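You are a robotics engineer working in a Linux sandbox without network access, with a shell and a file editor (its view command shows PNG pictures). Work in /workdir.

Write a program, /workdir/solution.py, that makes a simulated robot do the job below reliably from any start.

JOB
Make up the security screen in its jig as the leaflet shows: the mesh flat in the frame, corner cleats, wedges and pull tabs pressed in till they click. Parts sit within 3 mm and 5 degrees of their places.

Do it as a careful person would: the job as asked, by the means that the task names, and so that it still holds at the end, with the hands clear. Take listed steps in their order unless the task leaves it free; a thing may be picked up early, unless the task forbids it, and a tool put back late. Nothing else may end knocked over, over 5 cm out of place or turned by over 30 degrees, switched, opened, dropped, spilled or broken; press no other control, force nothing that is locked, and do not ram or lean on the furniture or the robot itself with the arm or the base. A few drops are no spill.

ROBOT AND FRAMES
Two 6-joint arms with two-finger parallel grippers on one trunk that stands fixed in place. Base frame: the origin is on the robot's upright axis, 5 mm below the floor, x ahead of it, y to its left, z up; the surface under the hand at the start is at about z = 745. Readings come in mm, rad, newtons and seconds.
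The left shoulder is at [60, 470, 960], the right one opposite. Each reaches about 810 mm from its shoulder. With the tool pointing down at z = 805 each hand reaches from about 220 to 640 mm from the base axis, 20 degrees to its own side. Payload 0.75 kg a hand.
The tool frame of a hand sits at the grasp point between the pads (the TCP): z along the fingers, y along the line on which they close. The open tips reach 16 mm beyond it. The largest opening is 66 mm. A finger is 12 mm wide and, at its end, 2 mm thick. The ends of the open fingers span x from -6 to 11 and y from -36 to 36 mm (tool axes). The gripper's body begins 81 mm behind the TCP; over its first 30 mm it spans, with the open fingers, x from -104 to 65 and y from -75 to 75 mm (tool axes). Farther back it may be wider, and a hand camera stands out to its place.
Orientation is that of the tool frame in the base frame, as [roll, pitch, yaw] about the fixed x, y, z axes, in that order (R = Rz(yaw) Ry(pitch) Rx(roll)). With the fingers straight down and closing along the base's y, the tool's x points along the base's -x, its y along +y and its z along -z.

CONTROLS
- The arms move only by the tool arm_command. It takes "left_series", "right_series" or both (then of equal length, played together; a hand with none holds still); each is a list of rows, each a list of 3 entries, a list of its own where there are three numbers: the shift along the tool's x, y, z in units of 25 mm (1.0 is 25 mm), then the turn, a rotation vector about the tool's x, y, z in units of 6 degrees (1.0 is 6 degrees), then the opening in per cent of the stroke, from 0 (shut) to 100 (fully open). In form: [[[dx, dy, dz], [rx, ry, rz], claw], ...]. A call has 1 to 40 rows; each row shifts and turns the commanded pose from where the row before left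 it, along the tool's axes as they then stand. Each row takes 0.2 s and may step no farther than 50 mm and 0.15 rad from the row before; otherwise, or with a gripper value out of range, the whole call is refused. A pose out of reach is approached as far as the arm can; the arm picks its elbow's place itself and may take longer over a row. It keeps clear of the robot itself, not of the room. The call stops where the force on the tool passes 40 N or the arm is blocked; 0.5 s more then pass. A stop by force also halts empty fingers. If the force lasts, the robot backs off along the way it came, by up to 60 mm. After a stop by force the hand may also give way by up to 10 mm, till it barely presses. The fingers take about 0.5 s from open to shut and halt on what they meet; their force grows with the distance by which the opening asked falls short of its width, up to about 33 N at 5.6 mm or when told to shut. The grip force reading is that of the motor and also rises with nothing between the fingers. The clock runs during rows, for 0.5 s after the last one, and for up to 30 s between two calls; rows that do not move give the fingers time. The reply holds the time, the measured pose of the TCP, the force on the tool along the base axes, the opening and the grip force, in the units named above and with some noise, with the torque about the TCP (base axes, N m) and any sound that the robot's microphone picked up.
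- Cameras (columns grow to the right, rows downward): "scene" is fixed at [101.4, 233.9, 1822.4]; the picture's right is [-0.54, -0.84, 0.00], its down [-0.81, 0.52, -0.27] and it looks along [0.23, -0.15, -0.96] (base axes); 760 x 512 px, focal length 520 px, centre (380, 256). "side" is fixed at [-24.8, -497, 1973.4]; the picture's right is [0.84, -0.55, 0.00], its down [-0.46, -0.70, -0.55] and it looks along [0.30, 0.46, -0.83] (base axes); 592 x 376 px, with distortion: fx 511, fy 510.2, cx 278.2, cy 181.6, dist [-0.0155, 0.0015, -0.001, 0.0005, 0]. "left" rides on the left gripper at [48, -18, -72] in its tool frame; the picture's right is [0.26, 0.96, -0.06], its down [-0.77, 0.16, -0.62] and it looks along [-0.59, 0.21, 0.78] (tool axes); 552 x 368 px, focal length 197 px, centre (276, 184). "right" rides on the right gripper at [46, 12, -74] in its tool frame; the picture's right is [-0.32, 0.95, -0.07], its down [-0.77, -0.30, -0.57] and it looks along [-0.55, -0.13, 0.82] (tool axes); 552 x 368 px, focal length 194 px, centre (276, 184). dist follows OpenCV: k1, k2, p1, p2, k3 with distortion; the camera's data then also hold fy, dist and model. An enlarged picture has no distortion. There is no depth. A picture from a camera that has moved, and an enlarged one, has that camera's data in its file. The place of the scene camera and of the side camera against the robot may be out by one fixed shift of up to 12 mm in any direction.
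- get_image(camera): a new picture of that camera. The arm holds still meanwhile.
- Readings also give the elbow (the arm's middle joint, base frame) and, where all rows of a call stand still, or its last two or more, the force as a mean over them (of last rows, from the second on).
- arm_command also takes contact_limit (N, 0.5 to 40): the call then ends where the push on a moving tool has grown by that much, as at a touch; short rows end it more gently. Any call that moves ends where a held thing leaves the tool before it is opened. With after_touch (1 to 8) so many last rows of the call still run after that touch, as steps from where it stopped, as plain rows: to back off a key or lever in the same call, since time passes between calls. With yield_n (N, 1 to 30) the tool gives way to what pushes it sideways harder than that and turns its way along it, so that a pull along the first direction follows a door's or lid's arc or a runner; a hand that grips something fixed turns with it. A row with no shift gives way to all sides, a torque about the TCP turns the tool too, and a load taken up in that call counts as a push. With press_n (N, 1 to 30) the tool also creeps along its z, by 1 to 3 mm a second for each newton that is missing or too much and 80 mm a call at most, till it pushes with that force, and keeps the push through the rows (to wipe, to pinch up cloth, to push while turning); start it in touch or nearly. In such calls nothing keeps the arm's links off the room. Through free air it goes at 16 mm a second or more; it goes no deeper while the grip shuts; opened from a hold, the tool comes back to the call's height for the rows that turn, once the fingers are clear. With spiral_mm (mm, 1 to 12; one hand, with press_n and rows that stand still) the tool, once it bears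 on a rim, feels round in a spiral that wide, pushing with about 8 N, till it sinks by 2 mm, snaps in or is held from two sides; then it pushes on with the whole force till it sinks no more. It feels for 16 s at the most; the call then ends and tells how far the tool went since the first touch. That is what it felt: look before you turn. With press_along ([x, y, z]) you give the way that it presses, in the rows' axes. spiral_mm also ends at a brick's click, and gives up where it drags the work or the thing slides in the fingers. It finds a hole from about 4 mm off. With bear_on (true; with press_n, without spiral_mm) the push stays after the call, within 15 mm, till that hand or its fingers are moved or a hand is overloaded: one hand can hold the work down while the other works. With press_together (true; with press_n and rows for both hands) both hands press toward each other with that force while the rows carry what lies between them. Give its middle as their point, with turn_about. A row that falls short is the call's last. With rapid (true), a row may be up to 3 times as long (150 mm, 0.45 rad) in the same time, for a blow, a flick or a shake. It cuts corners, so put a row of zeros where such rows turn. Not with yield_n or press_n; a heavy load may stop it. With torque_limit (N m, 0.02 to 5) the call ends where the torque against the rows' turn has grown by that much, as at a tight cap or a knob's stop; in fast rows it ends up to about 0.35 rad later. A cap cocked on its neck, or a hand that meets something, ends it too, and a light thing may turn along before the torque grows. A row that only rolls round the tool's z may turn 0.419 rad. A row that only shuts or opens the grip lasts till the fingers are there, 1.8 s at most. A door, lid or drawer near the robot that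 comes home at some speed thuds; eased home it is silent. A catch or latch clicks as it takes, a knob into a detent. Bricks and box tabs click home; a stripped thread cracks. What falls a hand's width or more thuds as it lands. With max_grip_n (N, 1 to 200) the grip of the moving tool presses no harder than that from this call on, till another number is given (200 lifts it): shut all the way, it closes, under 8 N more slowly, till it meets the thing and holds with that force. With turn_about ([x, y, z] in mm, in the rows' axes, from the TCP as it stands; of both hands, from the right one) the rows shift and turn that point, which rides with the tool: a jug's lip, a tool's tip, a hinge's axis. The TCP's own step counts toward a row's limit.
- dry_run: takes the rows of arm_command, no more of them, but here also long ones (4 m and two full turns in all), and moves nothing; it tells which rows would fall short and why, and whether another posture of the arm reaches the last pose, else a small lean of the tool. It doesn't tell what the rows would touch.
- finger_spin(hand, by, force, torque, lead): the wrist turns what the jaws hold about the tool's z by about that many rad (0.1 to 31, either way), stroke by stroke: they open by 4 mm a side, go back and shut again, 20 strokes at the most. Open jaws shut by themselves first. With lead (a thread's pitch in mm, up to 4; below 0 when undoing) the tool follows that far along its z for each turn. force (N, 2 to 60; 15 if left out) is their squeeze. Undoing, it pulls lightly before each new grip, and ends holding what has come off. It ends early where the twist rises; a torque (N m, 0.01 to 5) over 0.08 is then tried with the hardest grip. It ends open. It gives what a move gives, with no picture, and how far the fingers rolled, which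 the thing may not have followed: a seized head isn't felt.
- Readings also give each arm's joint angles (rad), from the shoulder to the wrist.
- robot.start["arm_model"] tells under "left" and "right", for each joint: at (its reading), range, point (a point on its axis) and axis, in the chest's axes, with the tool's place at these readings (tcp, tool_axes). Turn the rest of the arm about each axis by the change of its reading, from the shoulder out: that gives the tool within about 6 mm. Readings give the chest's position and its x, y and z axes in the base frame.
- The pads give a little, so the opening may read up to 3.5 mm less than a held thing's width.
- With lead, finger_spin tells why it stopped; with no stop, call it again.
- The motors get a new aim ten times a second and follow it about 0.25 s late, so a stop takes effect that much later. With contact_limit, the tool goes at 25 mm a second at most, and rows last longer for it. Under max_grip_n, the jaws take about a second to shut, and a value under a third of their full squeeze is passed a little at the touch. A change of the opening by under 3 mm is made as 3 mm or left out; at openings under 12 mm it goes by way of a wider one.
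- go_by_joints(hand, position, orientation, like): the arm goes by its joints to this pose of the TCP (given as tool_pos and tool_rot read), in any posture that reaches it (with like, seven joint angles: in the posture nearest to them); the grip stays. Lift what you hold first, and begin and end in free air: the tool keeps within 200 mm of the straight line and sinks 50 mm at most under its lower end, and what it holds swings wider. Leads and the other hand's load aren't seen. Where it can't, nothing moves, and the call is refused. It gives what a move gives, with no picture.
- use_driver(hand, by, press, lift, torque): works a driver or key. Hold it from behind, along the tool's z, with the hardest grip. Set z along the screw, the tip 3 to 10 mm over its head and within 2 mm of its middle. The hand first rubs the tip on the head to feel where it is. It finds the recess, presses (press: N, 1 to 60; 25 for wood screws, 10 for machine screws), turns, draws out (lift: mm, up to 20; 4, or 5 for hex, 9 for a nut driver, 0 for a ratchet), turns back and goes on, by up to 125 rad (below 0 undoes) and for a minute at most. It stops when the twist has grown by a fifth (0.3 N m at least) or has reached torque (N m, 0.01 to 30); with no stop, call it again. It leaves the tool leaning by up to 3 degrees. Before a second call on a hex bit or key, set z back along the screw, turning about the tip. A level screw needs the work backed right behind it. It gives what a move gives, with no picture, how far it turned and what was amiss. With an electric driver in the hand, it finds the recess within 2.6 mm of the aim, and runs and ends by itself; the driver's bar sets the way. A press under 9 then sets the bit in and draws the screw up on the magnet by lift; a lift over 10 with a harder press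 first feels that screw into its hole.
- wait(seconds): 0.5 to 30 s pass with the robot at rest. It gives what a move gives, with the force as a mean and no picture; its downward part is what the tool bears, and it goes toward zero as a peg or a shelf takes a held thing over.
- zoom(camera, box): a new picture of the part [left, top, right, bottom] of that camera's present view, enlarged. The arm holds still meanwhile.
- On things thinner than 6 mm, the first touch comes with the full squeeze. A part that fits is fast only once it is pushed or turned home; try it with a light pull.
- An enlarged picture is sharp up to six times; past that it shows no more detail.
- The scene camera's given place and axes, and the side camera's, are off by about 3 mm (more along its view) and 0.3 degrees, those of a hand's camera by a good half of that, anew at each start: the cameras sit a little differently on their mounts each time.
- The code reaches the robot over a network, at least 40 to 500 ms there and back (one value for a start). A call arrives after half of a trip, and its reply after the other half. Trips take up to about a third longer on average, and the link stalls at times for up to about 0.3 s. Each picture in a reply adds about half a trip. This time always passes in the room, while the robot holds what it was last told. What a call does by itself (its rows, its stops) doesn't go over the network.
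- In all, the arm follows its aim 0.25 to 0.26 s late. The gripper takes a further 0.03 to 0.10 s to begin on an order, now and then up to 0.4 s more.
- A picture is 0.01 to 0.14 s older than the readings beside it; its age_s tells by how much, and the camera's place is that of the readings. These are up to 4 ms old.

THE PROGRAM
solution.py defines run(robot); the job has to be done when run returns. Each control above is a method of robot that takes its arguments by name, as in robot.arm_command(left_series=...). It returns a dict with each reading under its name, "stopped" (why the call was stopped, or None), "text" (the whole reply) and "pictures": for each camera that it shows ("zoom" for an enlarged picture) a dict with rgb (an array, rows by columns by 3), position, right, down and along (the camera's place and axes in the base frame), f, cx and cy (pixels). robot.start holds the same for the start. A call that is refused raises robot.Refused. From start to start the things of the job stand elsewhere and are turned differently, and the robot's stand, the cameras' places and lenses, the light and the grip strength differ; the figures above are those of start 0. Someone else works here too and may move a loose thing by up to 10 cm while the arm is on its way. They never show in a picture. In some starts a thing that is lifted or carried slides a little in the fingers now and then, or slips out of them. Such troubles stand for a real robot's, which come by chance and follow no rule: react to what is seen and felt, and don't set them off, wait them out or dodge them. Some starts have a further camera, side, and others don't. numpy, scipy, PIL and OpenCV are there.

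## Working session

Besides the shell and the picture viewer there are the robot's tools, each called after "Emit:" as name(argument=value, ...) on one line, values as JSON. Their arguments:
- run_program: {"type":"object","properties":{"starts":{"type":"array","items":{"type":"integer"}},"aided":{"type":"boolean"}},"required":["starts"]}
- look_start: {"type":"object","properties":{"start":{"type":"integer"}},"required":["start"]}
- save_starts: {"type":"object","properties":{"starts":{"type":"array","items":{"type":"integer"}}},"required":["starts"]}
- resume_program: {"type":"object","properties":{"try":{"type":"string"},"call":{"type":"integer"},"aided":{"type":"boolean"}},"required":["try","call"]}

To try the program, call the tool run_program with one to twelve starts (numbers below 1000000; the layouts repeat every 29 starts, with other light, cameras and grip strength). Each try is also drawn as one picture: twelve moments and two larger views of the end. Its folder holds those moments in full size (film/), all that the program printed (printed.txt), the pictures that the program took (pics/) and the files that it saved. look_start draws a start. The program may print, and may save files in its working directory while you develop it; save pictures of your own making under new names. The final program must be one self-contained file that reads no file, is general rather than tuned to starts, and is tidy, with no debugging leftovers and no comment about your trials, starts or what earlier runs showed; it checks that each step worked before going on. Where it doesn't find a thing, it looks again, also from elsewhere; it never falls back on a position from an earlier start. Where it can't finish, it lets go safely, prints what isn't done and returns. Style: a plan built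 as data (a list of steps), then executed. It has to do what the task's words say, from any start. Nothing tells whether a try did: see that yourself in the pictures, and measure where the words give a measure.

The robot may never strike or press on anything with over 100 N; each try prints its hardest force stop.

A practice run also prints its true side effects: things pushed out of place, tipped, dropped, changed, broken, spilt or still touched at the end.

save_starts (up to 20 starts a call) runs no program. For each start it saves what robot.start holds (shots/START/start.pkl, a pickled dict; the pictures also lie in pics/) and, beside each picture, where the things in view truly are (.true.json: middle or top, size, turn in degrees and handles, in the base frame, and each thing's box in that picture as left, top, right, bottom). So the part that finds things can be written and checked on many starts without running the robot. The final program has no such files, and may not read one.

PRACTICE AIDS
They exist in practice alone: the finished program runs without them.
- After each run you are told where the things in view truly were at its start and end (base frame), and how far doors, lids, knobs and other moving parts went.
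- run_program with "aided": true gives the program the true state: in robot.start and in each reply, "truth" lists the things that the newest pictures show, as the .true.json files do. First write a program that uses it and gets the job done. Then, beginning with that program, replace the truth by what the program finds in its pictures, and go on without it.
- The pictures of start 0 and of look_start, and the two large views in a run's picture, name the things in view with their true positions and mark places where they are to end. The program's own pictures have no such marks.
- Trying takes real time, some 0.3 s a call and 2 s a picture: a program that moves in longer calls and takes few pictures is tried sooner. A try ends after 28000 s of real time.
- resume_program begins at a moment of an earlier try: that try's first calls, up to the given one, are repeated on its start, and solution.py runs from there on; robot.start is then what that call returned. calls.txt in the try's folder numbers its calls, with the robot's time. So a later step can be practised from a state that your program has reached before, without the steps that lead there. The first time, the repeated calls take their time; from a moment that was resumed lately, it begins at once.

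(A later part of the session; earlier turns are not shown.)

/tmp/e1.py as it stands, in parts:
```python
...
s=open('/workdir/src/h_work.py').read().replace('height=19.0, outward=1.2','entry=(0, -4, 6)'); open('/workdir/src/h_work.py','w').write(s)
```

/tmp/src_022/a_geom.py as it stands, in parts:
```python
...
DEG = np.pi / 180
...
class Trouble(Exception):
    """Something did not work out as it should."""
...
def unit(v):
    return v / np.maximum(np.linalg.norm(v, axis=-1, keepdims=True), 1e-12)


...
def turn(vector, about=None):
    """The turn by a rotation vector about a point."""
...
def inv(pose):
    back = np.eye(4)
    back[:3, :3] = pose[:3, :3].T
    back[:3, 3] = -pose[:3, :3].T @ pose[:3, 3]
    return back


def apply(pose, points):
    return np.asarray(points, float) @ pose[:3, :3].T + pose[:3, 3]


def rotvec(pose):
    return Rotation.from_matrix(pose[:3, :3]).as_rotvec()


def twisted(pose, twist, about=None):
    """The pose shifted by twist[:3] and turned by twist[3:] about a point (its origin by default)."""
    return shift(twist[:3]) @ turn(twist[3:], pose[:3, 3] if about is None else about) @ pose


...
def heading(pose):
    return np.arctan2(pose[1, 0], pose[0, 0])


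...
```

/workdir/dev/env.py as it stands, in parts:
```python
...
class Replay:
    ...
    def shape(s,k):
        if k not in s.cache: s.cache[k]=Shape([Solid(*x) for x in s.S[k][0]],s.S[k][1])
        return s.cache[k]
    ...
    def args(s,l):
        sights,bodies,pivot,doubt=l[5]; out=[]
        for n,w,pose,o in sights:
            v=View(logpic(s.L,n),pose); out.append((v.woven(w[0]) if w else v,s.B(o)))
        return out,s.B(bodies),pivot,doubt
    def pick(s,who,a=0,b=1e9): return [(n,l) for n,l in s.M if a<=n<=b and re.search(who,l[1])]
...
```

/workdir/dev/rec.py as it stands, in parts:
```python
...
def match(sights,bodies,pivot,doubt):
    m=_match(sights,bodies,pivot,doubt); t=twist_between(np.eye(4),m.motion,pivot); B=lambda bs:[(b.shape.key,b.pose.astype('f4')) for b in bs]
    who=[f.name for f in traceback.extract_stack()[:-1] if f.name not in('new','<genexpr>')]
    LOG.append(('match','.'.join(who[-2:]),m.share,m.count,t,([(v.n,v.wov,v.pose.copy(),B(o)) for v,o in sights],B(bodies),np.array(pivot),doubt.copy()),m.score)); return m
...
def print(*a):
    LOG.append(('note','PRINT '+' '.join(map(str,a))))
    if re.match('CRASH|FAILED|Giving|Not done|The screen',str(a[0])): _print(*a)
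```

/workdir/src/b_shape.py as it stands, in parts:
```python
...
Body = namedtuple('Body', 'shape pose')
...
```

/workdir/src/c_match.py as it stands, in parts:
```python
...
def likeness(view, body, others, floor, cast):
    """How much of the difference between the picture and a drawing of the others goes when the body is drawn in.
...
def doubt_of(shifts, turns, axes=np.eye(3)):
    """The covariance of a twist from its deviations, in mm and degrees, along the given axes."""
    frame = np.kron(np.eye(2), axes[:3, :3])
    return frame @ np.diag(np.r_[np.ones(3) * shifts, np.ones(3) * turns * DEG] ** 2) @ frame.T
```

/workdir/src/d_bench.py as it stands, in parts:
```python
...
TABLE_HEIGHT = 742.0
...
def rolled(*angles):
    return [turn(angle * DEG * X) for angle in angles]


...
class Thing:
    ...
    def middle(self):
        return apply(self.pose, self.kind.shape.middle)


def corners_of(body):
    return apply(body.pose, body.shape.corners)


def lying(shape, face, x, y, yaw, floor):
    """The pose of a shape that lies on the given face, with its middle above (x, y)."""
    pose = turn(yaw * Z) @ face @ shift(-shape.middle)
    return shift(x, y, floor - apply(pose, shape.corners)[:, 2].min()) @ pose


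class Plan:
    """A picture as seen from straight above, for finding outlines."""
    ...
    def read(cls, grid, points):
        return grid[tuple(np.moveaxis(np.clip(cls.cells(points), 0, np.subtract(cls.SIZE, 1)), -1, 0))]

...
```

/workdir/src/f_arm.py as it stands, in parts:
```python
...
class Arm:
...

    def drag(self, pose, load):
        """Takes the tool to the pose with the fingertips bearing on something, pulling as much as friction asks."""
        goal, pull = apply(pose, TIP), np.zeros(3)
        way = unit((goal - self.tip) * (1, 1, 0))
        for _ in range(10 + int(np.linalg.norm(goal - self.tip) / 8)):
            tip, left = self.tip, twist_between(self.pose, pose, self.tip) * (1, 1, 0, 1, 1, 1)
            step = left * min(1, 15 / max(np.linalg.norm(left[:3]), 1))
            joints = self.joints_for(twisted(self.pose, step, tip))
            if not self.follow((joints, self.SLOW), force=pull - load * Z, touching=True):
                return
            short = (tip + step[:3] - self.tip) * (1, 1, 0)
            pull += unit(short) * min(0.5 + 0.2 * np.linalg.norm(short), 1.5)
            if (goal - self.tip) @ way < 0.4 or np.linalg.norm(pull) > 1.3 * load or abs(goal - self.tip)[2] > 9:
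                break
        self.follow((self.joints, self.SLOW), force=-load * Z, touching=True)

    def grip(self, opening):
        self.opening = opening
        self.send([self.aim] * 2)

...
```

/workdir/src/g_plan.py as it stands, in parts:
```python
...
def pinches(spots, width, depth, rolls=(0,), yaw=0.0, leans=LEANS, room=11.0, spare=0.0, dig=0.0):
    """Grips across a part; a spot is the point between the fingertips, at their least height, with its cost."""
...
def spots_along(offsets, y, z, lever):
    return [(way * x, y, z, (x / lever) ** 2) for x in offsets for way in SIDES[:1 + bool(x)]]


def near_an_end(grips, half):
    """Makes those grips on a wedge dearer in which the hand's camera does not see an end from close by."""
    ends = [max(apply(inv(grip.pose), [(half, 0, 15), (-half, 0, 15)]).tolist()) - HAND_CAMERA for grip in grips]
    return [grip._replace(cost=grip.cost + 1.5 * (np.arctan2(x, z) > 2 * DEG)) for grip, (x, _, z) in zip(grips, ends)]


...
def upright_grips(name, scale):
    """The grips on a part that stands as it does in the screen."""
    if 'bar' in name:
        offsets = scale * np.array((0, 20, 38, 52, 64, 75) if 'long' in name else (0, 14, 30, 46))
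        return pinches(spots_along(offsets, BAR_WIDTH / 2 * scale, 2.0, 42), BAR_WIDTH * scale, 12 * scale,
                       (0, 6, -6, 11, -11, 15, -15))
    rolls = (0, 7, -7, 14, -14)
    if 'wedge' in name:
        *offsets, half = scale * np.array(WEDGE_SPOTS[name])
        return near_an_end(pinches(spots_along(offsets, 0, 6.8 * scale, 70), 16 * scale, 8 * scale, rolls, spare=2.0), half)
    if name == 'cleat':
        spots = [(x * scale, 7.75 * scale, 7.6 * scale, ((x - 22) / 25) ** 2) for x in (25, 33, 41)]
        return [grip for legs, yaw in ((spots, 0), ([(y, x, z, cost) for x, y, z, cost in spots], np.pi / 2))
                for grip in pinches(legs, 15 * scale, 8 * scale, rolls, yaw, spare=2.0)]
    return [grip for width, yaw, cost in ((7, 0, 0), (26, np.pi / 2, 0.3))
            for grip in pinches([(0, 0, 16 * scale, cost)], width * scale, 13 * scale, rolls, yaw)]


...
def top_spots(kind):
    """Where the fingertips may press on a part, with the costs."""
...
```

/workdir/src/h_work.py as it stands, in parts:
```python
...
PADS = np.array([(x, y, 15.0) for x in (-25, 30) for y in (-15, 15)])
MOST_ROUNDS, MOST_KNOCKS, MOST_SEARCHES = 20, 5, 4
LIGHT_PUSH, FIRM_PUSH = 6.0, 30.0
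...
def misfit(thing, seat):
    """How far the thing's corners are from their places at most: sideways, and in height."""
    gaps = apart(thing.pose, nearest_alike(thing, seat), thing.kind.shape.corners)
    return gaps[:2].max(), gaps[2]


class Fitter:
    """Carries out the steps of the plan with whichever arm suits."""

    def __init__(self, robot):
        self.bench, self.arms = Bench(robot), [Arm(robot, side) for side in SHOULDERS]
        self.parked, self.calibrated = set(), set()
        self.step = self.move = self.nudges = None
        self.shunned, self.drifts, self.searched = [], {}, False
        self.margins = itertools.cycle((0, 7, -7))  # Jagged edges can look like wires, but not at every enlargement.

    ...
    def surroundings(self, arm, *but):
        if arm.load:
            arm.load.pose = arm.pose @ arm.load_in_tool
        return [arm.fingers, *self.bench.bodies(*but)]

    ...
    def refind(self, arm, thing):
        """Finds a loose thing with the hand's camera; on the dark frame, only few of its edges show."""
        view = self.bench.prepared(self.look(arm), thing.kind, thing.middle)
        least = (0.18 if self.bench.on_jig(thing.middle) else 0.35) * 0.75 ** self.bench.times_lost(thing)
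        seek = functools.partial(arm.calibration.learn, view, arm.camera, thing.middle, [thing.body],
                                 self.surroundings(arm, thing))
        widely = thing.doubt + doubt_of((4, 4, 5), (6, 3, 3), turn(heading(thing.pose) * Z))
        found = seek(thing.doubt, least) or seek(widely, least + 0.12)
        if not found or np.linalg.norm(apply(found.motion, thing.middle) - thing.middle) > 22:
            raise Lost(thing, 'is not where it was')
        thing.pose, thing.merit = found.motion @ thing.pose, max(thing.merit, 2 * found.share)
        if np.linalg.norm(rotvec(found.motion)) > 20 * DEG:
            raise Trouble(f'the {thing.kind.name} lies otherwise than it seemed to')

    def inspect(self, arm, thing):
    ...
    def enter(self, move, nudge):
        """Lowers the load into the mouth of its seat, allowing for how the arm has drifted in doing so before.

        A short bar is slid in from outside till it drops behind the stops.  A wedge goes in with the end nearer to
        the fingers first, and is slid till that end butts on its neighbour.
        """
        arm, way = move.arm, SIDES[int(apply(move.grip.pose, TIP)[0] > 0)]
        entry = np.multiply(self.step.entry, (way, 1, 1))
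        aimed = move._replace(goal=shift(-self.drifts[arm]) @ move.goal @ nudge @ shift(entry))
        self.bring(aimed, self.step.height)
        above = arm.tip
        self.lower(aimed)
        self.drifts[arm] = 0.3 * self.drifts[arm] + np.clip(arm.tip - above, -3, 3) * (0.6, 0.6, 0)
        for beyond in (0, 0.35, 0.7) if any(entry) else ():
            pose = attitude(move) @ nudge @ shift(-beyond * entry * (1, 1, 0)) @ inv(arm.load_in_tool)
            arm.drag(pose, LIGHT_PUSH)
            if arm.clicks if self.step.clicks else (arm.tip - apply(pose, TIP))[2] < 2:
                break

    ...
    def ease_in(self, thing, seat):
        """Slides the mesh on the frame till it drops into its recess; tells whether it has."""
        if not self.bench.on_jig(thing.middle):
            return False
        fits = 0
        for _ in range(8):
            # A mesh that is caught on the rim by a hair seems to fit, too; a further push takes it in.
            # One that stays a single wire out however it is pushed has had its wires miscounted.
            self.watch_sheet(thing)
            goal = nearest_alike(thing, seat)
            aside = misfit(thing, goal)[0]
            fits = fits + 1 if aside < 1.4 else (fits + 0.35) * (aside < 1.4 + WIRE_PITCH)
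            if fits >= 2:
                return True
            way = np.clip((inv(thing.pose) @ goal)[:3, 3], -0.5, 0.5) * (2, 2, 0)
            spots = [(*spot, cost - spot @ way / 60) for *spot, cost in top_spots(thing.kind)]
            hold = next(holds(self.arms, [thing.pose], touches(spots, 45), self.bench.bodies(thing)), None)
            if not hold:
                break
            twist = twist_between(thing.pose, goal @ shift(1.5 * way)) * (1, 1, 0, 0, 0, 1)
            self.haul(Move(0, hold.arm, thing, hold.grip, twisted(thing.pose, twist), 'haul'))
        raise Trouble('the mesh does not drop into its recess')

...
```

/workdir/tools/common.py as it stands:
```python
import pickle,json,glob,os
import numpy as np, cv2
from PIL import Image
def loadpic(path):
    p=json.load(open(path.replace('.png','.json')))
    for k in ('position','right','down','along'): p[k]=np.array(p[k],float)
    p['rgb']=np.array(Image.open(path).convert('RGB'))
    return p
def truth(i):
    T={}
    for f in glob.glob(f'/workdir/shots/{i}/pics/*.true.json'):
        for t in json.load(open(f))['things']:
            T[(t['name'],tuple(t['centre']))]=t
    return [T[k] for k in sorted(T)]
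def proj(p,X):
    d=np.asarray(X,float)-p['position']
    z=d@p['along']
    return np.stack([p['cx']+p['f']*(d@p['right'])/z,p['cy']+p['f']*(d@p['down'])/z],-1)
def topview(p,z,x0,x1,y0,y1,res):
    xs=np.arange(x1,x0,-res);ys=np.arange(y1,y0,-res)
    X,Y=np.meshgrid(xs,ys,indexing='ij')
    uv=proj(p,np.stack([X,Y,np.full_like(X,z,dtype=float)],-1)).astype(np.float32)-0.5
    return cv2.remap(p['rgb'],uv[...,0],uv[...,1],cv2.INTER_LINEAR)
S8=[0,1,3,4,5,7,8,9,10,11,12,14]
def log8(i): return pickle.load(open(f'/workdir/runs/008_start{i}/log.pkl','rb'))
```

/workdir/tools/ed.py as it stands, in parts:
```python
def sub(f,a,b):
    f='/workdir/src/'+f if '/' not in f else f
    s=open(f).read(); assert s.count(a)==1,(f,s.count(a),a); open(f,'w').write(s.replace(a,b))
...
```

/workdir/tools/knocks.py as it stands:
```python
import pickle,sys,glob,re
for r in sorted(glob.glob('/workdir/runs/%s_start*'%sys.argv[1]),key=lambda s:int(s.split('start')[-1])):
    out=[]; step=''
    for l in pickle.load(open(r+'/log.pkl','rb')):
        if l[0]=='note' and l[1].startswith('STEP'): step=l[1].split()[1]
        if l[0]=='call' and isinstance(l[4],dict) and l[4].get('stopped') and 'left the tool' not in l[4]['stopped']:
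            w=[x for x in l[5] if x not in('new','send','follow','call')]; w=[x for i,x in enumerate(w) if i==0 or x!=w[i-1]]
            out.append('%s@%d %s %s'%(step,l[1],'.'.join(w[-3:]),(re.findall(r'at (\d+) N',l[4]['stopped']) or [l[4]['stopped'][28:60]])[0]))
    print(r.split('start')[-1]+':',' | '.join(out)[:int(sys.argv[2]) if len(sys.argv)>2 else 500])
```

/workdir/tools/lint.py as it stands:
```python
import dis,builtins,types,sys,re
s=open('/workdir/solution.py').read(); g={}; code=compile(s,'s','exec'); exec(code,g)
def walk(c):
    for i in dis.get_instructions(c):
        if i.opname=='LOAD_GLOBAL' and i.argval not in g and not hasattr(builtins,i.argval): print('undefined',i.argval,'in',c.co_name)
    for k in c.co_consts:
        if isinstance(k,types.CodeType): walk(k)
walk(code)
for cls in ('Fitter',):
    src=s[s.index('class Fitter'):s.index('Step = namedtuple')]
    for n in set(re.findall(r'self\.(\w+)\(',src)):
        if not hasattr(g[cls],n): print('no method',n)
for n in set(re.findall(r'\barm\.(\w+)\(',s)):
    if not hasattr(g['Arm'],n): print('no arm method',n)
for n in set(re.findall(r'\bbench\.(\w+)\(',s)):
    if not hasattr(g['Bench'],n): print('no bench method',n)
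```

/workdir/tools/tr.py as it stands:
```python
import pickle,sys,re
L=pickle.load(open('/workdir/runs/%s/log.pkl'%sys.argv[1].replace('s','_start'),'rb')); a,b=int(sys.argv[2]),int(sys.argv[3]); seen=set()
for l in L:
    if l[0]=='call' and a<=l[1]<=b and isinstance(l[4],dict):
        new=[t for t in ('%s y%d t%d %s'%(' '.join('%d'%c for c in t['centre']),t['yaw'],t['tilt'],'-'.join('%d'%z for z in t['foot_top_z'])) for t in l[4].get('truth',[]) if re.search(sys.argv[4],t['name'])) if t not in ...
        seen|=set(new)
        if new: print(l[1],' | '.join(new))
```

```bash
cd /workdir && python3 dev/t_face.py 025_start96 025_start98 025_start99 025_start95 | cut -c10-
```

```text
96 599 true 0 belief 0 sh 0.73 best 0 62/0.73 48/0.63 46/0.60 24/0.51 46/0.55 37/0.54
96 601 true 0 belief 0 sh 0.77 best 0 67/0.78 52/0.66 42/0.60 39/0.55 48/0.55 46/0.58
96 859 true 0 belief 1 sh 0.65 best 0 68/0.65 24/0.43 37/0.51 21/0.44 23/0.43 42/0.47
96 862 true 0 belief 1 sh 0.64 best 0 64/0.64 29/0.45 34/0.52 20/0.39 25/0.42 51/0.50
96 882 true 0 belief 0 sh 0.55 best 0 43/0.55 35/0.49 34/0.55 23/0.42 27/0.45 21/0.39
96 884 true 0 belief -4 sh 0.72 best 0 63/0.71 44/0.56 51/0.64 37/0.48 37/0.51 47/0.50
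96 901 true 49 belief 48 sh 0.79 best 49 71/0.67 92/0.79 50/0.54 67/0.60 35/0.43 54/0.49
96 904 true 49 belief 49 sh 0.71 best 49 62/0.61 82/0.71 42/0.49 51/0.52 25/0.40 50/0.46
96 918 true 90 belief 95 sh 0.69 best 90 58/0.60 64/0.66 81/0.67 86/0.70 77/0.59 64/0.50
96 920 true 90 belief 91 sh 0.71 best 90 76/0.66 79/0.70 98/0.68 116/0.72 69/0.51 71/0.57
96 944 true 49 belief -1 sh 0.58 best 49 55/0.61 63/0.67 43/0.53 18/0.42 41/0.48 39/0.49
96 946 true 49 belief -2 sh 0.51 best 49 40/0.53 58/0.65 36/0.52 20/0.41 23/0.41 31/0.44
96 958 true 90 belief 94 sh 0.62 best 90 37/0.54 30/0.54 43/0.57 67/0.65 53/0.66 51/0.51
96 960 true 90 belief 92 sh 0.61 best 90 47/0.60 34/0.52 55/0.59 68/0.61 40/0.46 48/0.48
96 982 true 90 belief 94 sh 0.61 best 90 42/0.57 30/0.54 42/0.55 70/0.64 51/0.62 51/0.50
96 984 true 90 belief 91 sh 0.57 best 90 54/0.65 33/0.53 59/0.60 68/0.61 42/0.46 45/0.45
96 1006 true 49 belief 4 sh 0.84 best -90 109/0.87 104/0.79 129/0.85 98/0.69 152/0.80 107/0.63
96 1008 true 49 belief 6 sh 0.84 best -49 130/0.79 112/0.77 141/0.79 119/0.70 130/0.68 99/0.60
96 1022 true 90 belief 94 sh 0.65 best 90 45/0.58 33/0.58 42/0.56 72/0.70 55/0.65 49/0.49
96 1025 true 90 belief 92 sh 0.56 best 90 58/0.65 34/0.53 56/0.58 65/0.57 44/0.46 34/0.42
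96 1046 true 49 belief 48 sh 0.76 best -90 73/0.76 76/0.76 66/0.65 60/0.60 76/0.61 57/0.55
96 1049 true 49 belief 47 sh 0.69 best 0 73/0.70 66/0.68 57/0.59 52/0.54 66/0.55 49/0.52
96 1203 true 0 belief 0 sh 0.74 best 0 44/0.73 39/0.67 42/0.64 29/0.53 40/0.63 24/0.48
96 1206 true 0 belief 0 sh 0.79 best 0 58/0.79 48/0.67 50/0.67 53/0.64 54/0.64 39/0.56
98 609 true 180 belief 178 sh 0.73 best 180 72/0.87 75/0.83 66/0.76 70/0.68 69/0.75 95/0.73
98 611 true 180 belief 178 sh 0.75 best 180 68/0.84 75/0.81 71/0.76 71/0.67 68/0.74 98/0.74Traceback (most recent call last):
  File "/workdir/dev/t_face.py", line 16, in <module>
    T=min((np.linalg.norm(np.array(x['centre'])-mid),x['tilt']) for x in truth[n] if 'wedge' in x['name'] and 'board' not in x['name'])
ValueError: min() iterable argument is empty
```

```bash
cd /workdir && cat > dev/t_face.py <<'E'
exec(open('/workdir/dev/env.py').read())
import sys,glob
res=[]
for r in sys.argv[2:]:
  for r in sorted(glob.glob('/workdir/runs/%s*/log.pkl'%r)):
    r=r.split('/')[-2]
    try: R=Replay(r)
    except Exception as e: continue
    truth={l[1]:l[4].get('truth') for l in R.L if l[0]=='call' and isinstance(l[4],dict) and l[4].get('pictures')}
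    last=None
    for n,l in R.pick('refind'):
        if not l[5]: continue
        k,p=l[5][1][0]
        if len(l[5][1])>1 or n==last: continue
        sh=R.shape(k)
        if not(sh.high[0]>50 and sh.high[1]<10): continue
        mid=apply(p,sh.middle)
        if mid[2]>754: continue
        last=n
        try:
            sights,bodies,pivot,doubt=R.args(l)
            T=min((np.linalg.norm(np.array(x['centre'])-mid),x['tilt']) for x in truth[n] if 'wedge' in x['name'] and 'board' not in x['name'])
        except Exception as e: continue
        if T[0]>25: continue
        pose=twisted(np.eye(4),l[4],pivot)@bodies[0].pose; mid=apply(pose,sh.middle); out=[]
        v,o=sights[0]; cast=Plan(v,np.zeros(Plan.SIZE,bool)).cast
        for a in (0,49,-49,90,-90,180):
            q=lying(sh,turn(a*DEG*X),*mid[:2],heading(pose),TABLE_HEIGHT)
            m=match(sights,[Body(sh,q)],mid,doubt_of((3,4,2),(2,1,1),turn(heading(pose)*Z)))
            out.append((a,m.score,m.share,likeness(v,Body(sh,m.motion@q),o,TABLE_HEIGHT,cast)))
        res.append((r,n,T[1],np.degrees(np.arctan2(pose[2,1],pose[2,2])),np.array(out)))
    del R
pickle.dump(res,open('/tmp/face%s.pkl'%sys.argv[1],'wb'))
E
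(python3 dev/t_face.py a 025 022 020 &  python3 dev/t_face.py b 024 023 021 019; wait); cat > /tmp/f.py <<'E'
import pickle,numpy as np
from collections import Counter
res=pickle.load(open('/tmp/facea.pkl','rb'))+pickle.load(open('/tmp/faceb.pkl','rb'))
print(len(res))
F=np.array([0,49,90,180])
for name,w in (('score',(1,0,0)),('share',(0,1,0)),('like',(0,0,1)),('sc+sh',(1,100,0)),('sc+li',(1,0,100)),('all',(1,100,100)),('all2',(1,100,200))):
    c=Counter()
    for r,n,t,b,o in res:
        t=F[np.abs(F-t).argmin()]; best=o[(o[:,1:]@w).argmax(),0]
        bel=F[np.abs(F-abs(b)).argmin()]
        ok=abs(best)==t and (bel!=t or t in(0,180) or best*b>0)
        c[int(t),bool(ok)]+=1
    print(name,sorted(c.items()))
E
python3 /tmp/f.py
```

```text
405
score [((0, False), 26), ((0, True), 164), ((49, False), 26), ((49, True), 62), ((90, False), 6), ((90, True), 110), ((180, False), 1), ((180, True), 10)]
share [((0, False), 4), ((0, True), 186), ((49, False), 16), ((49, True), 72), ((90, False), 25), ((90, True), 91), ((180, False), 11)]
like [((0, False), 100), ((0, True), 90), ((49, False), 36), ((49, True), 52), ((90, False), 92), ((90, True), 24), ((180, False), 10), ((180, True), 1)]
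sc+sh [((0, False), 8), ((0, True), 182), ((49, False), 19), ((49, True), 69), ((90, False), 8), ((90, True), 108), ((180, False), 1), ((180, True), 10)]
sc+li [((0, False), 20), ((0, True), 170), ((49, False), 22), ((49, True), 66), ((90, False), 8), ((90, True), 108), ((180, False), 1), ((180, True), 10)]
all [((0, False), 7), ((0, True), 183), ((49, False), 16), ((49, True), 72), ((90, False), 9), ((90, True), 107), ((180, False), 1), ((180, True), 10)]
all2 [((0, False), 6), ((0, True), 184), ((49, False), 15), ((49, True), 73), ((90, False), 9), ((90, True), 107), ((180, False), 1), ((180, True), 10)]
```

```bash
cd /workdir && cat > /tmp/f2.py <<'E'
import pickle,numpy as np
res=pickle.load(open('/tmp/facea.pkl','rb'))+pickle.load(open('/tmp/faceb.pkl','rb'))
F=np.array([0,49,90,180]); good=[]
for r,n,t,b,o in res:
    tt=F[np.abs(F-t).argmin()]; k=np.abs((o[:,0]-b+180)%360-180).argmin()
    s=o[:,1]+150*o[:,2]; j=np.argmax(np.where(np.arange(6)==k,-1e9,s)); lead=s[j]-s[k]
    if abs(o[k,0])!=tt: print('WRONG',r,n,'true',t,'bel %d'%b,'rival %d lead %.0f'%(o[j,0],lead))
    else:
        good.append(lead)
        if lead>8: print('   right',r,n,'true',t,'bel %d'%b,'rival %d lead %.0f'%(o[j,0],lead))
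print(len(good))
E
python3 /tmp/f2.py | sed 's/_start/s/'
```

```text
WRONG 025s95 724 true 49 bel -2 rival 49 lead 18
WRONG 025s95 726 true 49 bel -8 rival 49 lead 5
WRONG 025s95 738 true 49 bel -2 rival 49 lead 15
WRONG 025s95 740 true 49 bel -8 rival 49 lead 31
WRONG 025s95 752 true 49 bel 0 rival 49 lead 28
WRONG 025s95 754 true 49 bel 7 rival 49 lead 87
WRONG 025s95 775 true 49 bel 3 rival 49 lead 14
WRONG 025s95 777 true 49 bel 7 rival 49 lead 36
WRONG 025s96 944 true 49 bel -1 rival 49 lead 16
WRONG 025s96 946 true 49 bel -2 rival 49 lead 36
WRONG 025s96 1006 true 49 bel 4 rival -90 lead 33
WRONG 025s96 1008 true 49 bel 6 rival -49 lead 11
   right 025s96 1049 true 49 bel 47 rival 0 lead 8
   right 025s98 681 true 180 bel 178 rival -90 lead 23
WRONG 025s98 1104 true 49 bel 8 rival -49 lead 20
   right 025s98 1150 true 49 bel 50 rival 90 lead 14
   right 025s98 1152 true 49 bel 50 rival 90 lead 14
   right 025s98 1168 true 49 bel 47 rival 0 lead 27
WRONG 022s10 537 true 0 bel 49 rival 0 lead 29
WRONG 022s10 541 true 0 bel 49 rival 90 lead -4
WRONG 022s10 564 true 0 bel 48 rival 180 lead 31
WRONG 022s10 567 true 0 bel 50 rival 0 lead 24
   right 022s10 695 true 49 bel 48 rival 0 lead 15
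WRONG 022s10 713 true 49 bel -1 rival 49 lead -2
WRONG 022s10 715 true 49 bel 0 rival 49 lead 20
   right 022s12 487 true 22 bel -4 rival -90 lead 13
   right 022s12 649 true 49 bel 49 rival 0 lead 17
WRONG 022s2 822 true 49 bel -5 rival -49 lead 17
WRONG 022s2 856 true 49 bel 0 rival -49 lead 20
WRONG 022s2 858 true 49 bel 0 rival -49 lead 31
   right 024s62 658 true 90 bel 87 rival -90 lead 11
   right 024s62 660 true 90 bel 85 rival 180 lead 22
   right 024s66 1068 true 49 bel 47 rival 0 lead 10
WRONG 024s70 440 true 63 bel -2 rival 180 lead 11
WRONG 024s70 442 true 63 bel -4 rival 180 lead -1
   right 024s70 850 true 49 bel 51 rival 0 lead 9
   right 024s71 757 true 49 bel 48 rival 0 lead 21
   right 024s71 759 true 49 bel 47 rival 0 lead 27
WRONG 021s12 232 true 49 bel -3 rival -49 lead 60
WRONG 021s12 235 true 49 bel -5 rival -49 lead 59
   right 019s12 509 true 90 bel 86 rival -90 lead 21
   right 019s12 511 true 90 bel 86 rival -90 lead 56
   right 019s12 526 true 90 bel 90 rival -90 lead 64
   right 019s12 528 true 90 bel 94 rival -90 lead 66
WRONG 019s12 604 true 90 bel 50 rival 180 lead 83
WRONG 019s12 609 true 90 bel 46 rival 0 lead 25
WRONG 019s8 832 true 90 bel 49 rival 90 lead 24
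WRONG 019s8 834 true 90 bel 50 rival 90 lead 35
WRONG 019s8 881 true 0 bel 93 rival 0 lead 41
WRONG 019s8 884 true 0 bel 97 rival 0 lead 45
   right 019s8 902 true 49 bel 49 rival 90 lead 18
   right 019s8 905 true 49 bel 49 rival 90 lead 15
WRONG 019s8 1406 true 90 bel 49 rival 90 lead 13
WRONG 019s8 1408 true 90 bel 49 rival 90 lead 4
371
```

```bash
cd /workdir && awk '$2=="s8"' runs/025_start99/notes.txt | cut -c7-130 | grep -E "watch_sheet|PRINT|spread|survey"; python3 tools/tr.py 025s99 375 561 'mesh$|^mesh[^r]*$' | awk '{printf "%s; ",$0}' | cut -c1-1500; echo; python3 tools/knocks.py 025 | cut -c1-200
```

```text
351 survey m1.4[ 590 -307  769]
375 spread right cost 1.2 at [-79.5  20.4   1. ] z [ 72. -18.] off [0.  0.  1.3 0.  0.  0. ] click False
377 watch_sheet [-10.    0.4   1.3  -0.   -0.   -0.3] [10.4  1.3]
394 watch_sheet [-5.1 -0.8  1.3 -0.   0.  -0.2] [5.3 1.3]
410 watch_sheet [-5.1  1.2  1.3 -0.   0.  -0.2] [5.4 1.3]
423 watch_sheet [-5.1 -0.1  1.3 -0.   0.  -0.2] [5.4 1.3]
440 watch_sheet [-6.   0.8  1.3 -0.  -0.  -0.2] [6.4 1.3]
454 watch_sheet [-5.1  0.1  1.3 -0.   0.  -0.2] [5.3 1.3]
470 watch_sheet [-5.1  0.3  1.3 -0.   0.  -0.2] [5.4 1.3]
487 watch_sheet [-6.  -0.4  1.3 -0.  -0.  -0.2] [6.2 1.3]
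500 PRINT mesh: the mesh does not drop into its recess
505 survey m1.5[489   0 769]
506 watch_sheet [-6.1  1.1  1.3 -0.  -0.  -0.2] [6.4 1.3]
521 watch_sheet [-6.   0.4  1.3 -0.  -0.  -0.2] [6.3 1.3]
534 watch_sheet [-2.4 -0.8  1.3 -0.  -0.  -0.2] [2.6 1.3]
548 watch_sheet [ 0.4  0.7  1.3 -0.   0.  -0.1] [1.  1.3]
561 watch_sheet [-0.7 -0.4  1.3 -0.   0.  -0.1] [0.9 1.3]

87: 
88: 
89: 8@362 advance.spread.grip 40
90: 
91: 
92: 4@360 seat.push_in.press 40
93: 7@382 seat.push_in.press 42
95: 9@555 seat.push_in.press 44 | 12@743 seat.pick.grip 40
96: 7@452 seat.push_in.press 44 | 9@680 advance.press_home.press 46 | 9@694 advance.press_home.press 40 | 9@707 advance.press_home.press 44 | 9@774 advance.press_home.press 41 | 9@786 advance.press_ho
98: 9@542 advance.press_home.press 43 | 10@910 advance.press_home.press 45 | 10@924 advance.press_home.press 40
99: 
101: 9@514 seat.push_in.press 46
```

```bash
cd /workdir && python3 - <<'E'
import pickle
L=pickle.load(open('/workdir/runs/025_start99/log.pkl','rb'))
for l in L:
    if l[0]=='call' and l[1]==377: print([t['name'] for t in l[4]['truth']])
E
python3 tools/tr.py 025s99 375 565 '^(?!.*rest).*mesh' | awk '{printf "%s; ",$0}' | cut -c1-1500; echo;  python3 tools/show.py 025_start99 396 440 c | cut -c1-150;  awk '$2=="s8"' runs/025_start99/notes.txt | cut -c7-130 | grep -E "haul"
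```

```text
['long frame bar', 'short frame bar', 'long frame bar', 'short frame bar', 'steel mesh sheet', 'corner cleat', 'long mesh wedge', 'corner cleat', 'short mesh wedge', 'pull tab', 'corner cleat', 'long mesh wedge', 'corner cleat', 'short mesh wedge', 'pull tab']
375 490 15 763 y95 t0 762-764 | 452 -293 752 y-66 t0 744-760 | 343 -263 752 y113 t0 744-760 | 611 -142 742 y14 t49 730-753 | 332 -346 752 y-66 t0 744-760; 383 490 15 762 y95 t1 760-764; 384 491 15 762 y95 t1 760-764; 385 491 16 762 y95 t1 760-764; 386 490 11 762 y95 t1 760-764; 387 490 10 762 y95 t1 760-764; 400 491 11 762 y95 t1 760-764; 401 491 12 762 y95 t1 760-764; 402 492 13 762 y95 t1 760-764; 403 492 12 762 y95 t1 760-764; 405 492 11 762 y95 t1 760-764; 529 490 7 762 y95 t1 760-764; 541 491 9 762 y95 t1 760-764; 542 491 8 762 y95 t1 760-764; 544 493 6 761 y95 t0 760-762; 546 492 5 761 y95 t0 760-762; 553 493 5 761 y95 t0 760-762; 556 492 6 761 y95 t0 760-762; 557 491 6 761 y95 t0 760-762; 

396 arrive.arrive.follow r 40 697.1 [519.2, -34.4, 814.5] F [-6.7, -7.7, 1.6] w 45.5
397 arrive.arrive.follow r 6 699.0 [504.8, -11.2, 803.3] F [0.9, -0.7, 1.9] w 45.5
399 arrive.arrive.follow r 5 701.2 [504.5, -10.1, 786.9] F [1.7, 0.9, 1.7] w 45.5
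400 glide.glide.follow r 2 702.4 [504.6, -10.0, 779.2] F [-5.2, -7.3, 7.2] w 45.2
401 new.touch.sink r 1 703.3 [505.3, -9.3, 779.0] F [-7.1, -8.1, 8.7] w 45.2
402 new.touch.sink r 1 704.3 [505.9, -8.5, 778.9] F [-6.6, -7.5, 9.8] w 45.2
403 haul.drag.follow r 1 705.2 [505.8, -9.8, 778.7] F [4.8, 9.3, 2.6] w 45.2
404 haul.drag.follow r 1 706.1 [505.3, -10.9, 778.8] F [3.8, 9.0, 3.4] w 45.2
405 haul.drag.follow r 1 707.1 [507.9, -15.1, 779.3] F [-3.2, 0.0, 6.6] w 45.8
406 haul.drag.follow r 1 708.1 [509.3, -17.1, 779.0] F [-4.9, -6.5, 6.6] w 45.5
407 glide.glide.follow r 4 709.6 [507.7, -18.9, 805.4] F [0.1, 0.3, -4.1] w 45.5
408 clear_view.park.follow r 40 718.4 [203.1, -672.0, 1032.8] F [2.9, -3.5, 2.6] w 45.5
409 clear_view.park.follow r 1 719.3 [188.1, -668.0, 1033.1] F [2.1, -4.1, 1.9] w 45.5
412 arrive.arrive.follow r 36 730.2 [474.7, -18.7, 798.8] F [0.2, -1.4, 2.6] w 45.5
414 arrive.arrive.follow r 5 732.5 [473.2, -19.3, 783.5] F [0.7, 1.5, 2.5] w 45.5
415 glide.glide.follow r 2 733.6 [473.5, -18.8, 775.9] F [0.7, -0.4, 5.8] w 45.5
416 new.touch.sink r 1 734.5 [474.0, -17.9, 775.8] F [0.4, -0.1, 6.7] w 45.5
417 new.touch.sink r 1 735.5 [474.1, -17.8, 775.7] F [-3.2, -3.3, 9.3] w 45.8
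418 haul.drag.follow r 1 736.4 [470.5, -22.7, 775.8] F [8.0, 7.9, 3.7] w 45.2
419 haul.drag.follow r 1 737.3 [470.8, -24.5, 776.0] F [0.7, 3.9, 5.1] w 45.5
420 haul.drag.follow r 1 738.2 [470.7, -24.8, 775.9] F [4.8, 5.3, 2.9] w 45.2
421 glide.glide.follow r 4 739.8 [470.0, -26.2, 802.3] F [1.2, 1.6, -3.6] w 45.5
422 clear_view.park.follow r 29 746.5 [187.1, -666.4, 1029.4] F [2.9, -2.7, 1.7] w 45.5
425 arrive.arrive.follow r 40 758.2 [503.4, -33.8, 818.7] F [-6.9, -8.1, 0.9] w 45.5
426 arrive.arrive.follow r 6 760.2 [487.3, -12.1, 805.8] F [1.0, 0.0, 2.3] w 45.5
428 arrive.arrive.follow r 5 762.4 [487.5, -12.6, 786.2] F [0.9, 1.4, 1.9] w 45.5
429 glide.glide.follow r 2 763.5 [487.7, -12.8, 779.2] F [-5.4, -7.8, 7.5] w 45.2
430 new.touch.sink r 1 764.5 [488.3, -12.0, 779.2] F [-5.6, -7.0, 8.1] w 45.2
431 new.touch.sink r 1 765.4 [489.1, -11.1, 778.8] F [-7.1, -10.3, 11.0] w 45.2
432 haul.drag.follow r 1 766.4 [488.3, -13.0, 778.8] F [6.7, 9.4, 3.9] w 45.8
433 haul.drag.follow r 1 767.4 [488.2, -13.8, 778.8] F [6.2, 10.3, 3.0] w 46.0
434 haul.drag.follow r 1 768.4 [488.5, -14.8, 779.2] F [3.0, 8.6, 3.4] w 46.0
435 haul.drag.follow r 1 769.3 [490.6, -17.9, 779.1] F [4.3, 9.4, 3.1] w 46.0
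436 haul.drag.follow r 1 770.4 [491.2, -18.7, 778.8] F [3.0, 5.5, 4.5] w 45.2
437 glide.glide.follow r 4 771.9 [490.6, -19.3, 808.1] F [5.4, 7.0, -3.4] w 45.5
438 clear_view.park.follow r 40 780.8 [203.6, -668.2, 1032.2] F [1.9, -1.7, 1.0] w 45.5
439 clear_view.park.follow r 1 781.8 [189.5, -665.5, 1031.5] F [2.3, -2.7, 0.6] w 45.5
391 haul right cost 0.0 at [ 24.2 -15.4   3.8] z [-3. 20.] to [483.6   1.  768.5]
407 haul right cost 0.0 at [24.2 24.3  4.4] z [-5. 28.] to [487.7  -0.1 768.5]
421 haul right cost 0.0 at [ 20.3 -20.    3.8] z [-20.   0.] to [482.8   1.5 768.5]
437 haul right cost 0.0 at [24.2  4.6  3.8] z [-3. 20.] to [487.3   0.7 768.5]
452 haul right cost 0.0 at [ 20.3 -20.    3.8] z [-20.   0.] to [487.1  -3.4 768.5]
467 haul right cost 0.0 at [24.2  4.6  3.8] z [-3. 20.] to [486.3  -1.  768.5]
485 haul right cost 0.0 at [ 20.3 -20.    3.8] z [-20.   0.] to [486.2  -1.7 768.5]
500 haul right cost 0.0 at [24.2 24.3  4.4] z [-5. 28.] to [489.2  -0.3 768.5]
519 haul right cost 0.0 at [ 20.3 -20.    3.8] z [-20.   0.] to [483.    2.3 768.5]
532 haul right cost 0.0 at [ 20.3 -20.    3.8] z [-20.   0.] to [482.1   1.7 768.5]
546 haul right cost 0.0 at [20.9 21.5  4.4] z [-26.   9.] to [486.5   0.9 768.5]
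559 haul left cost 0.0 at [-20.1 -20.    2.9] z [10.  0.] to [483.3   4.9 768.5]
```

```bash
cd /workdir && cp -r src /tmp/src_025 && cat tools/ed.py && python3 - <<'E'
exec(open('tools/ed.py').read())
sub('f_arm.py','''    def drag(self, pose, load):
        """Takes the tool to the pose with the fingertips bearing on something, pulling as much as friction asks."""''','''    def drag(self, pose, load, most=8.0):
        """Takes the tool to the pose while it bears on something, pulling as much as friction asks, up to the most."""''')
sub('f_arm.py','''            pull += unit(short) * min(0.5 + 0.2 * np.linalg.norm(short), 1.5)
            if (goal - self.tip) @ way < 0.4 or np.linalg.norm(pull) > 1.3 * load or abs(goal - self.tip)[2] > 9:''','''            pull += unit(short) * min(0.5 + 0.2 * np.linalg.norm(short), 1.5) * most / 8
            if (goal - self.tip) @ way < 0.4 or np.linalg.norm(pull) > most or abs(goal - self.tip)[2] > 9:''')
sub('h_work.py','''            arm.drag(pose, LIGHT_PUSH)
            if arm.clicks''','''            arm.drag(pose, LIGHT_PUSH, 16.0 if self.step.clicks and not beyond else 8.0)
            if arm.clicks''')
sub('h_work.py','MOST_ROUNDS, MOST_KNOCKS, MOST_SEARCHES = 20, 5, 4','MOST_ROUNDS, MOST_KNOCKS, MOST_SEARCHES = 28, 5, 4')
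sub('g_plan.py','''        return near_an_end(pinches(spots_along(offsets, 0, 6.8 * scale, 70), 16 * scale, 8 * scale, rolls, spare=2.0), half)
''','''        grips = pinches(spots_along(offsets, 0, 6.8 * scale, 70), 16 * scale, 8 * scale, rolls, spare=2.0)
        return near_an_end([grip._replace(cost=grip.cost + 45 * grip.pose[2, 1] ** 2) for grip in grips], half)
''')
sub('h_work.py','''        seek = functools.partial(arm.calibration.learn, view, arm.camera, thing.middle, [thing.body],
                                 self.surroundings(arm, thing))
''','''        others, before = self.surroundings(arm, thing), thing.pose
        seek = functools.partial(arm.calibration.learn, view, arm.camera, thing.middle, [thing.body], others)
''')
sub('h_work.py','''        if np.linalg.norm(rotvec(found.motion)) > 20 * DEG:
            raise Trouble(f'the {thing.kind.name} lies otherwise than it seemed to')
''','''        if 'wedge' in thing.kind.name and corners_of(thing.body)[:, 2].min() < TABLE_HEIGHT + 4:
            thing.pose = best_face([(view, others)], thing)
        if np.linalg.norm(rotvec(thing.pose @ inv(before))) > 20 * DEG:
            raise Trouble(f'the {thing.kind.name} lies otherwise than it seemed to')
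''')
sub('h_work.py','''class Fitter:
''','''def best_face(sights, thing):
    """The pose of a wedge on the table: the one it has, unless it fits the picture much better on another face."""
    shape, yaw, trials = thing.kind.shape, heading(thing.pose), []
    poses = [lying(shape, face, *thing.middle[:2], yaw, TABLE_HEIGHT) for face in rolled(0, 49, -49, 90, -90, 180)]
    own = max(poses, key=lambda pose: pose[2, :3] @ thing.pose[2, :3])
    for pose in poses:
        found = match(sights, [Body(shape, pose)], thing.middle, doubt_of((3, 4, 2), (2, 1, 1), turn(yaw * Z)))
        head_start = (pose is own) * (9 if own is poses[0] else 28)
        trials.append((found.score + 150 * found.share + head_start, thing.pose if pose is own else found.motion @ pose))
    return max(trials, key=lambda trial: trial[0])[1]


class Fitter:
''')
sub('h_work.py','''        fits = 0
        for _ in range(8):''','''        fits, aside, ahead = 0, np.inf, 1
        for _ in range(8):''')
sub('h_work.py','''            aside = misfit(thing, goal)[0]
''','''            before, aside = aside, misfit(thing, goal)[0]
''')
sub('h_work.py','''            spots = [(*spot, cost - spot @ way / 60) for *spot, cost in top_spots(thing.kind)]
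''','''            ahead = -2 if ahead > 0 and aside > max(before - 1, 3) else 1  # A leading edge that catches is relieved.
            spots = [(*spot, cost - ahead * (spot @ way) / 60) for *spot, cost in top_spots(thing.kind)]
''')
E
python3 tools/build.py dev/dbg.py dev/rec.py && python3 tools/lint.py; cat dev/drop.py; grep -n "BOARD_FLOOR" src/b_shape.py | head -3
```

```text
def sub(f,a,b):
    f='/workdir/src/'+f if '/' not in f else f
    s=open(f).read(); assert s.count(a)==1,(f,s.count(a),a); open(f,'w').write(s.replace(a,b))
def between(f,a,b,new):
    f='/workdir/src/'+f if '/' not in f else f
    s=open(f).read(); assert s.count(a)==1,(f,s.count(a),a); i=s.index(a); j=s.index(b,i+1) if b else len(s); open(f,'w').write(s[:i]+new+s[j:])
2450 lines
RNG=np.random.default_rng(); DROPS=Counter([RNG.choice(['long wedge','short wedge']),RNG.choice(['cleat','tab'])])
_pick=Fitter.pick; _send=Arm.send
def pick(f,move):
    t=move.thing; move.arm.fuse=None
    if DROPS[t.kind.name]>0 and not getattr(f,'dropped',None)==f.step.title and (t.pose[2,2]>.9 or t.kind.name=='tab'): move.arm.fuse=int(RNG.integers(3,32)); Arm.f=f
    _pick(f,move)
def send(a,aims,touching=False):
    if a.load and getattr(a,'fuse',None):
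        if len(aims)>=a.fuse:
            n,a.fuse=a.fuse,None; _send(a,aims[:n],touching); t,a.load=a.load,None; DROPS[t.kind.name]-=1; a.f.dropped=a.f.step.title
            a.opening=a.width+12; _send(a,(aims+aims[-1:]*3)[n:n+3],touching); note('   DROP',a.tip); a.grip(0); raise Lost(t,'slipped out of the fingers')
        a.fuse-=len(aims)
    return _send(a,aims,touching)
Fitter.pick=pick; Arm.send=send
117:PLATE, STOP_HEIGHT, REST_HEIGHT, BOARD_FLOOR = 12.0, 6.8, 26.5, 9.0
173:    return ([block((-70, 70), (-78, 78), (0, BOARD_FLOOR), YELLOW)]
174:            + [block((-70, 70), ys, (BOARD_FLOOR, 16), YELLOW) for ys in zip(walls[::2], walls[1::2])])
```

```bash
cd /workdir && for s in 89:s8 91:s0 92:s2 93:s14 96:s14 101:s13; do awk -v k=${s#*:} '$2==k' runs/025_start${s%:*}/notes.txt | grep -E "PRINT|survey|seat|relay|haul|rescue|spread" | grep -v '!' | cut -c1-140; done; python3 tools/show.py 025_start89 356 366 c | cut -c1-200
```

```text
89 s8 343 survey m1.3[ 628 -212  769]
89 s8 362 PRINT mesh: the right arm was stopped in row 1 (right hand): the force on the tool passed its limit at 40 N (the readings are from
89 s8 367 survey m1.7[502 103 856]/38
89 s8 380 haul left cost 0.0 at [-25.  20.   2.] z [0. 0.] to [490.   88.9 768.1]
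89 s8 396 haul left cost 0.0 at [ 25. -20.   2.] z [0. 0.] to [484.4  82.3 768.1]
91 s0 24 survey lb1.9[460 395 749] lb1.9[573 317 749]
91 s0 48 haul right cost 0.1 at [ 4.9 -0.   2.8] z [10.  0.] to [ 610.4 -240.7  767.1]
91 s0 72 PRINT far long bar: the long bar slipped out of the fingers
91 s0 80 survey lb1.5[525 343 749] lb1.9[573 317 749]
91 s0 96 haul right cost 0.2 at [ 4.7 -0.   3.7] z [20.  0.] to [ 611.  -241.8  767.9]
91 s0 115 relay left cost 6.3 at [-19.4  17.5   2. ] z [0. 0.] to [474.4 294.8 748.8]
91 s0 140 seat left cost 3.9 at [19.4 17.5  4.9] z [-35.   0.] off [ -1.5  -3.7   3.7 -13.3   0.2   0.8] click False
91 s0 175 seat left cost 4.3 at [36.9 17.5  4.9] z [-35.   0.] off [ -1.7  -1.8   3.2 -10.7  -0.2   0.7] click False
91 s0 199 seat left cost 4.5 at [36.9 17.5  4.9] z [-35.   0.] off [-0.2  0.3  0.   0.2 -0.  -0.2] click False
92 s2 140 survey sb1.8[623 198 749] sb1.7[562 143 749]
92 s2 233 seat left cost 2.3 at [29.4 17.6  4.9] z [-35.   0.] off [-0.2 -2.4  4.7 -8.1  0.6 -1.5] click False
92 s2 261 seat right cost 0.5 at [13.7 17.6  4.3] z [-28.   0.] off [ 0.4  0.4  0.   0.1  0.  -0. ] click False
93 s14 834 survey t1.4[311  90 749]/88
93 s14 853 relay right cost 6.1 at [ 0.  -3.  22.4] z [  0. -57.] to [491.3  41.8 785.5]
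93 s14 855 PRINT right pull tab: the tab is not where it was
93 s14 861 survey t?2.1[491  43 785]
93 s14 880 survey t1.5[319  31 757]
93 s14 880 rescue right cost 6.0 at [ 0.  -0.8  4. ] z [ -0. -45.] to [324.1  29.8 757.4]
93 s14 919 seat right cost 0.4 at [ 0.  0. 19.] z [-20.   0.] off [-0.2 -0.1 -0.2 -0.4 -2.5 -0.4] click True
93 s14 922 PRINT The screen is made up.
96 s14 1310 survey t1.4[311 195 749]/92
96 s14 1327 relay left cost 7.2 at [ 0.  -3.  22.3] z [  0. -57.] to [480.1  52.9 785.2]
96 s14 1342 PRINT right pull tab: the tab was missed by the fingers
96 s14 1347 survey t?2.0[485  57 785]
96 s14 1367 survey t1.6[323 116 757]
96 s14 1367 rescue left cost 5.3 at [0.  1.2 1.6] z [ 0. 15.] to [325.5 117.7 757.4]
96 s14 1422 seat right cost 0.4 at [ 0.   0.  19.5] z [-28.   0.] off [ 0.1 -0.9  1.3 -1.8  0.3  0.6] click True
96 s14 1425 PRINT The screen is made up.
101 s13 694 survey t1.4[286 -34 749]/91 t1.2[306 113 749]/86
101 s13 710 relay right cost 5.9 at [ 0.  -2.4 21.5] z [  0. -52.] to [444.7 -49.7 783.7]
101 s13 720 PRINT left pull tab: the tab was missed by the fingers
101 s13 736 survey t1.4[286 -34 749]/91 t?1.0[441 -45 783]
101 s13 752 survey t1.4[286 -34 749]/91 t1.4[ 276 -106  757]
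101 s13 752 rescue right cost 5.2 at [0.  0.4 1.7] z [ 0. 12.] to [ 281.7 -108.7  756.8]
101 s13 789 seat left cost 0.2 at [ 0.   0.  17.4] z [-10.   0.] off [-1.2  0.7  1.2  0.4  0.6  0.4] click True
356 glide.glide.follow r 4 593.5 [577.9, -232.5, 822.9] F [7.0, 1.8, -6.9] w 1.2
358 arrive.arrive.follow r 30 600.7 [439.6, 105.9, 879.6] F [-1.5, -0.8, 0.2] w 1.2
360 arrive.arrive.follow r 5 602.8 [439.6, 103.9, 873.2] F [1.9, 1.7, 2.1] w 1.2
361 glide.glide.follow r 3 604.1 [439.9, 104.2, 856.9] F [0.8, 0.6, 1.9] w 1.2
362 arm_command stopped in row 1 (right hand): the force on the tool passed its limit at 40 N (the readings are from after the stop); the commanded pose is now the measured one ['stopped in row 1 (rig
362 new.spread.grip r 2 605.1 [438.4, 105.1, 856.1] F [0.5, 2.9, -1.3] w 13.2
363 free_hands.release.follow r 2 606.2 [438.2, 104.9, 855.7] F [-0.2, -0.4, 1.9] w 21.3
364 glide.glide.follow r 4 607.6 [421.3, 88.4, 873.0] F [4.7, 9.1, -2.5] w 21.3
366 clear_view.park.follow r 37 616.7 [178.7, -672.5, 1028.0] F [4.0, -3.9, 2.2] w 21.3
```

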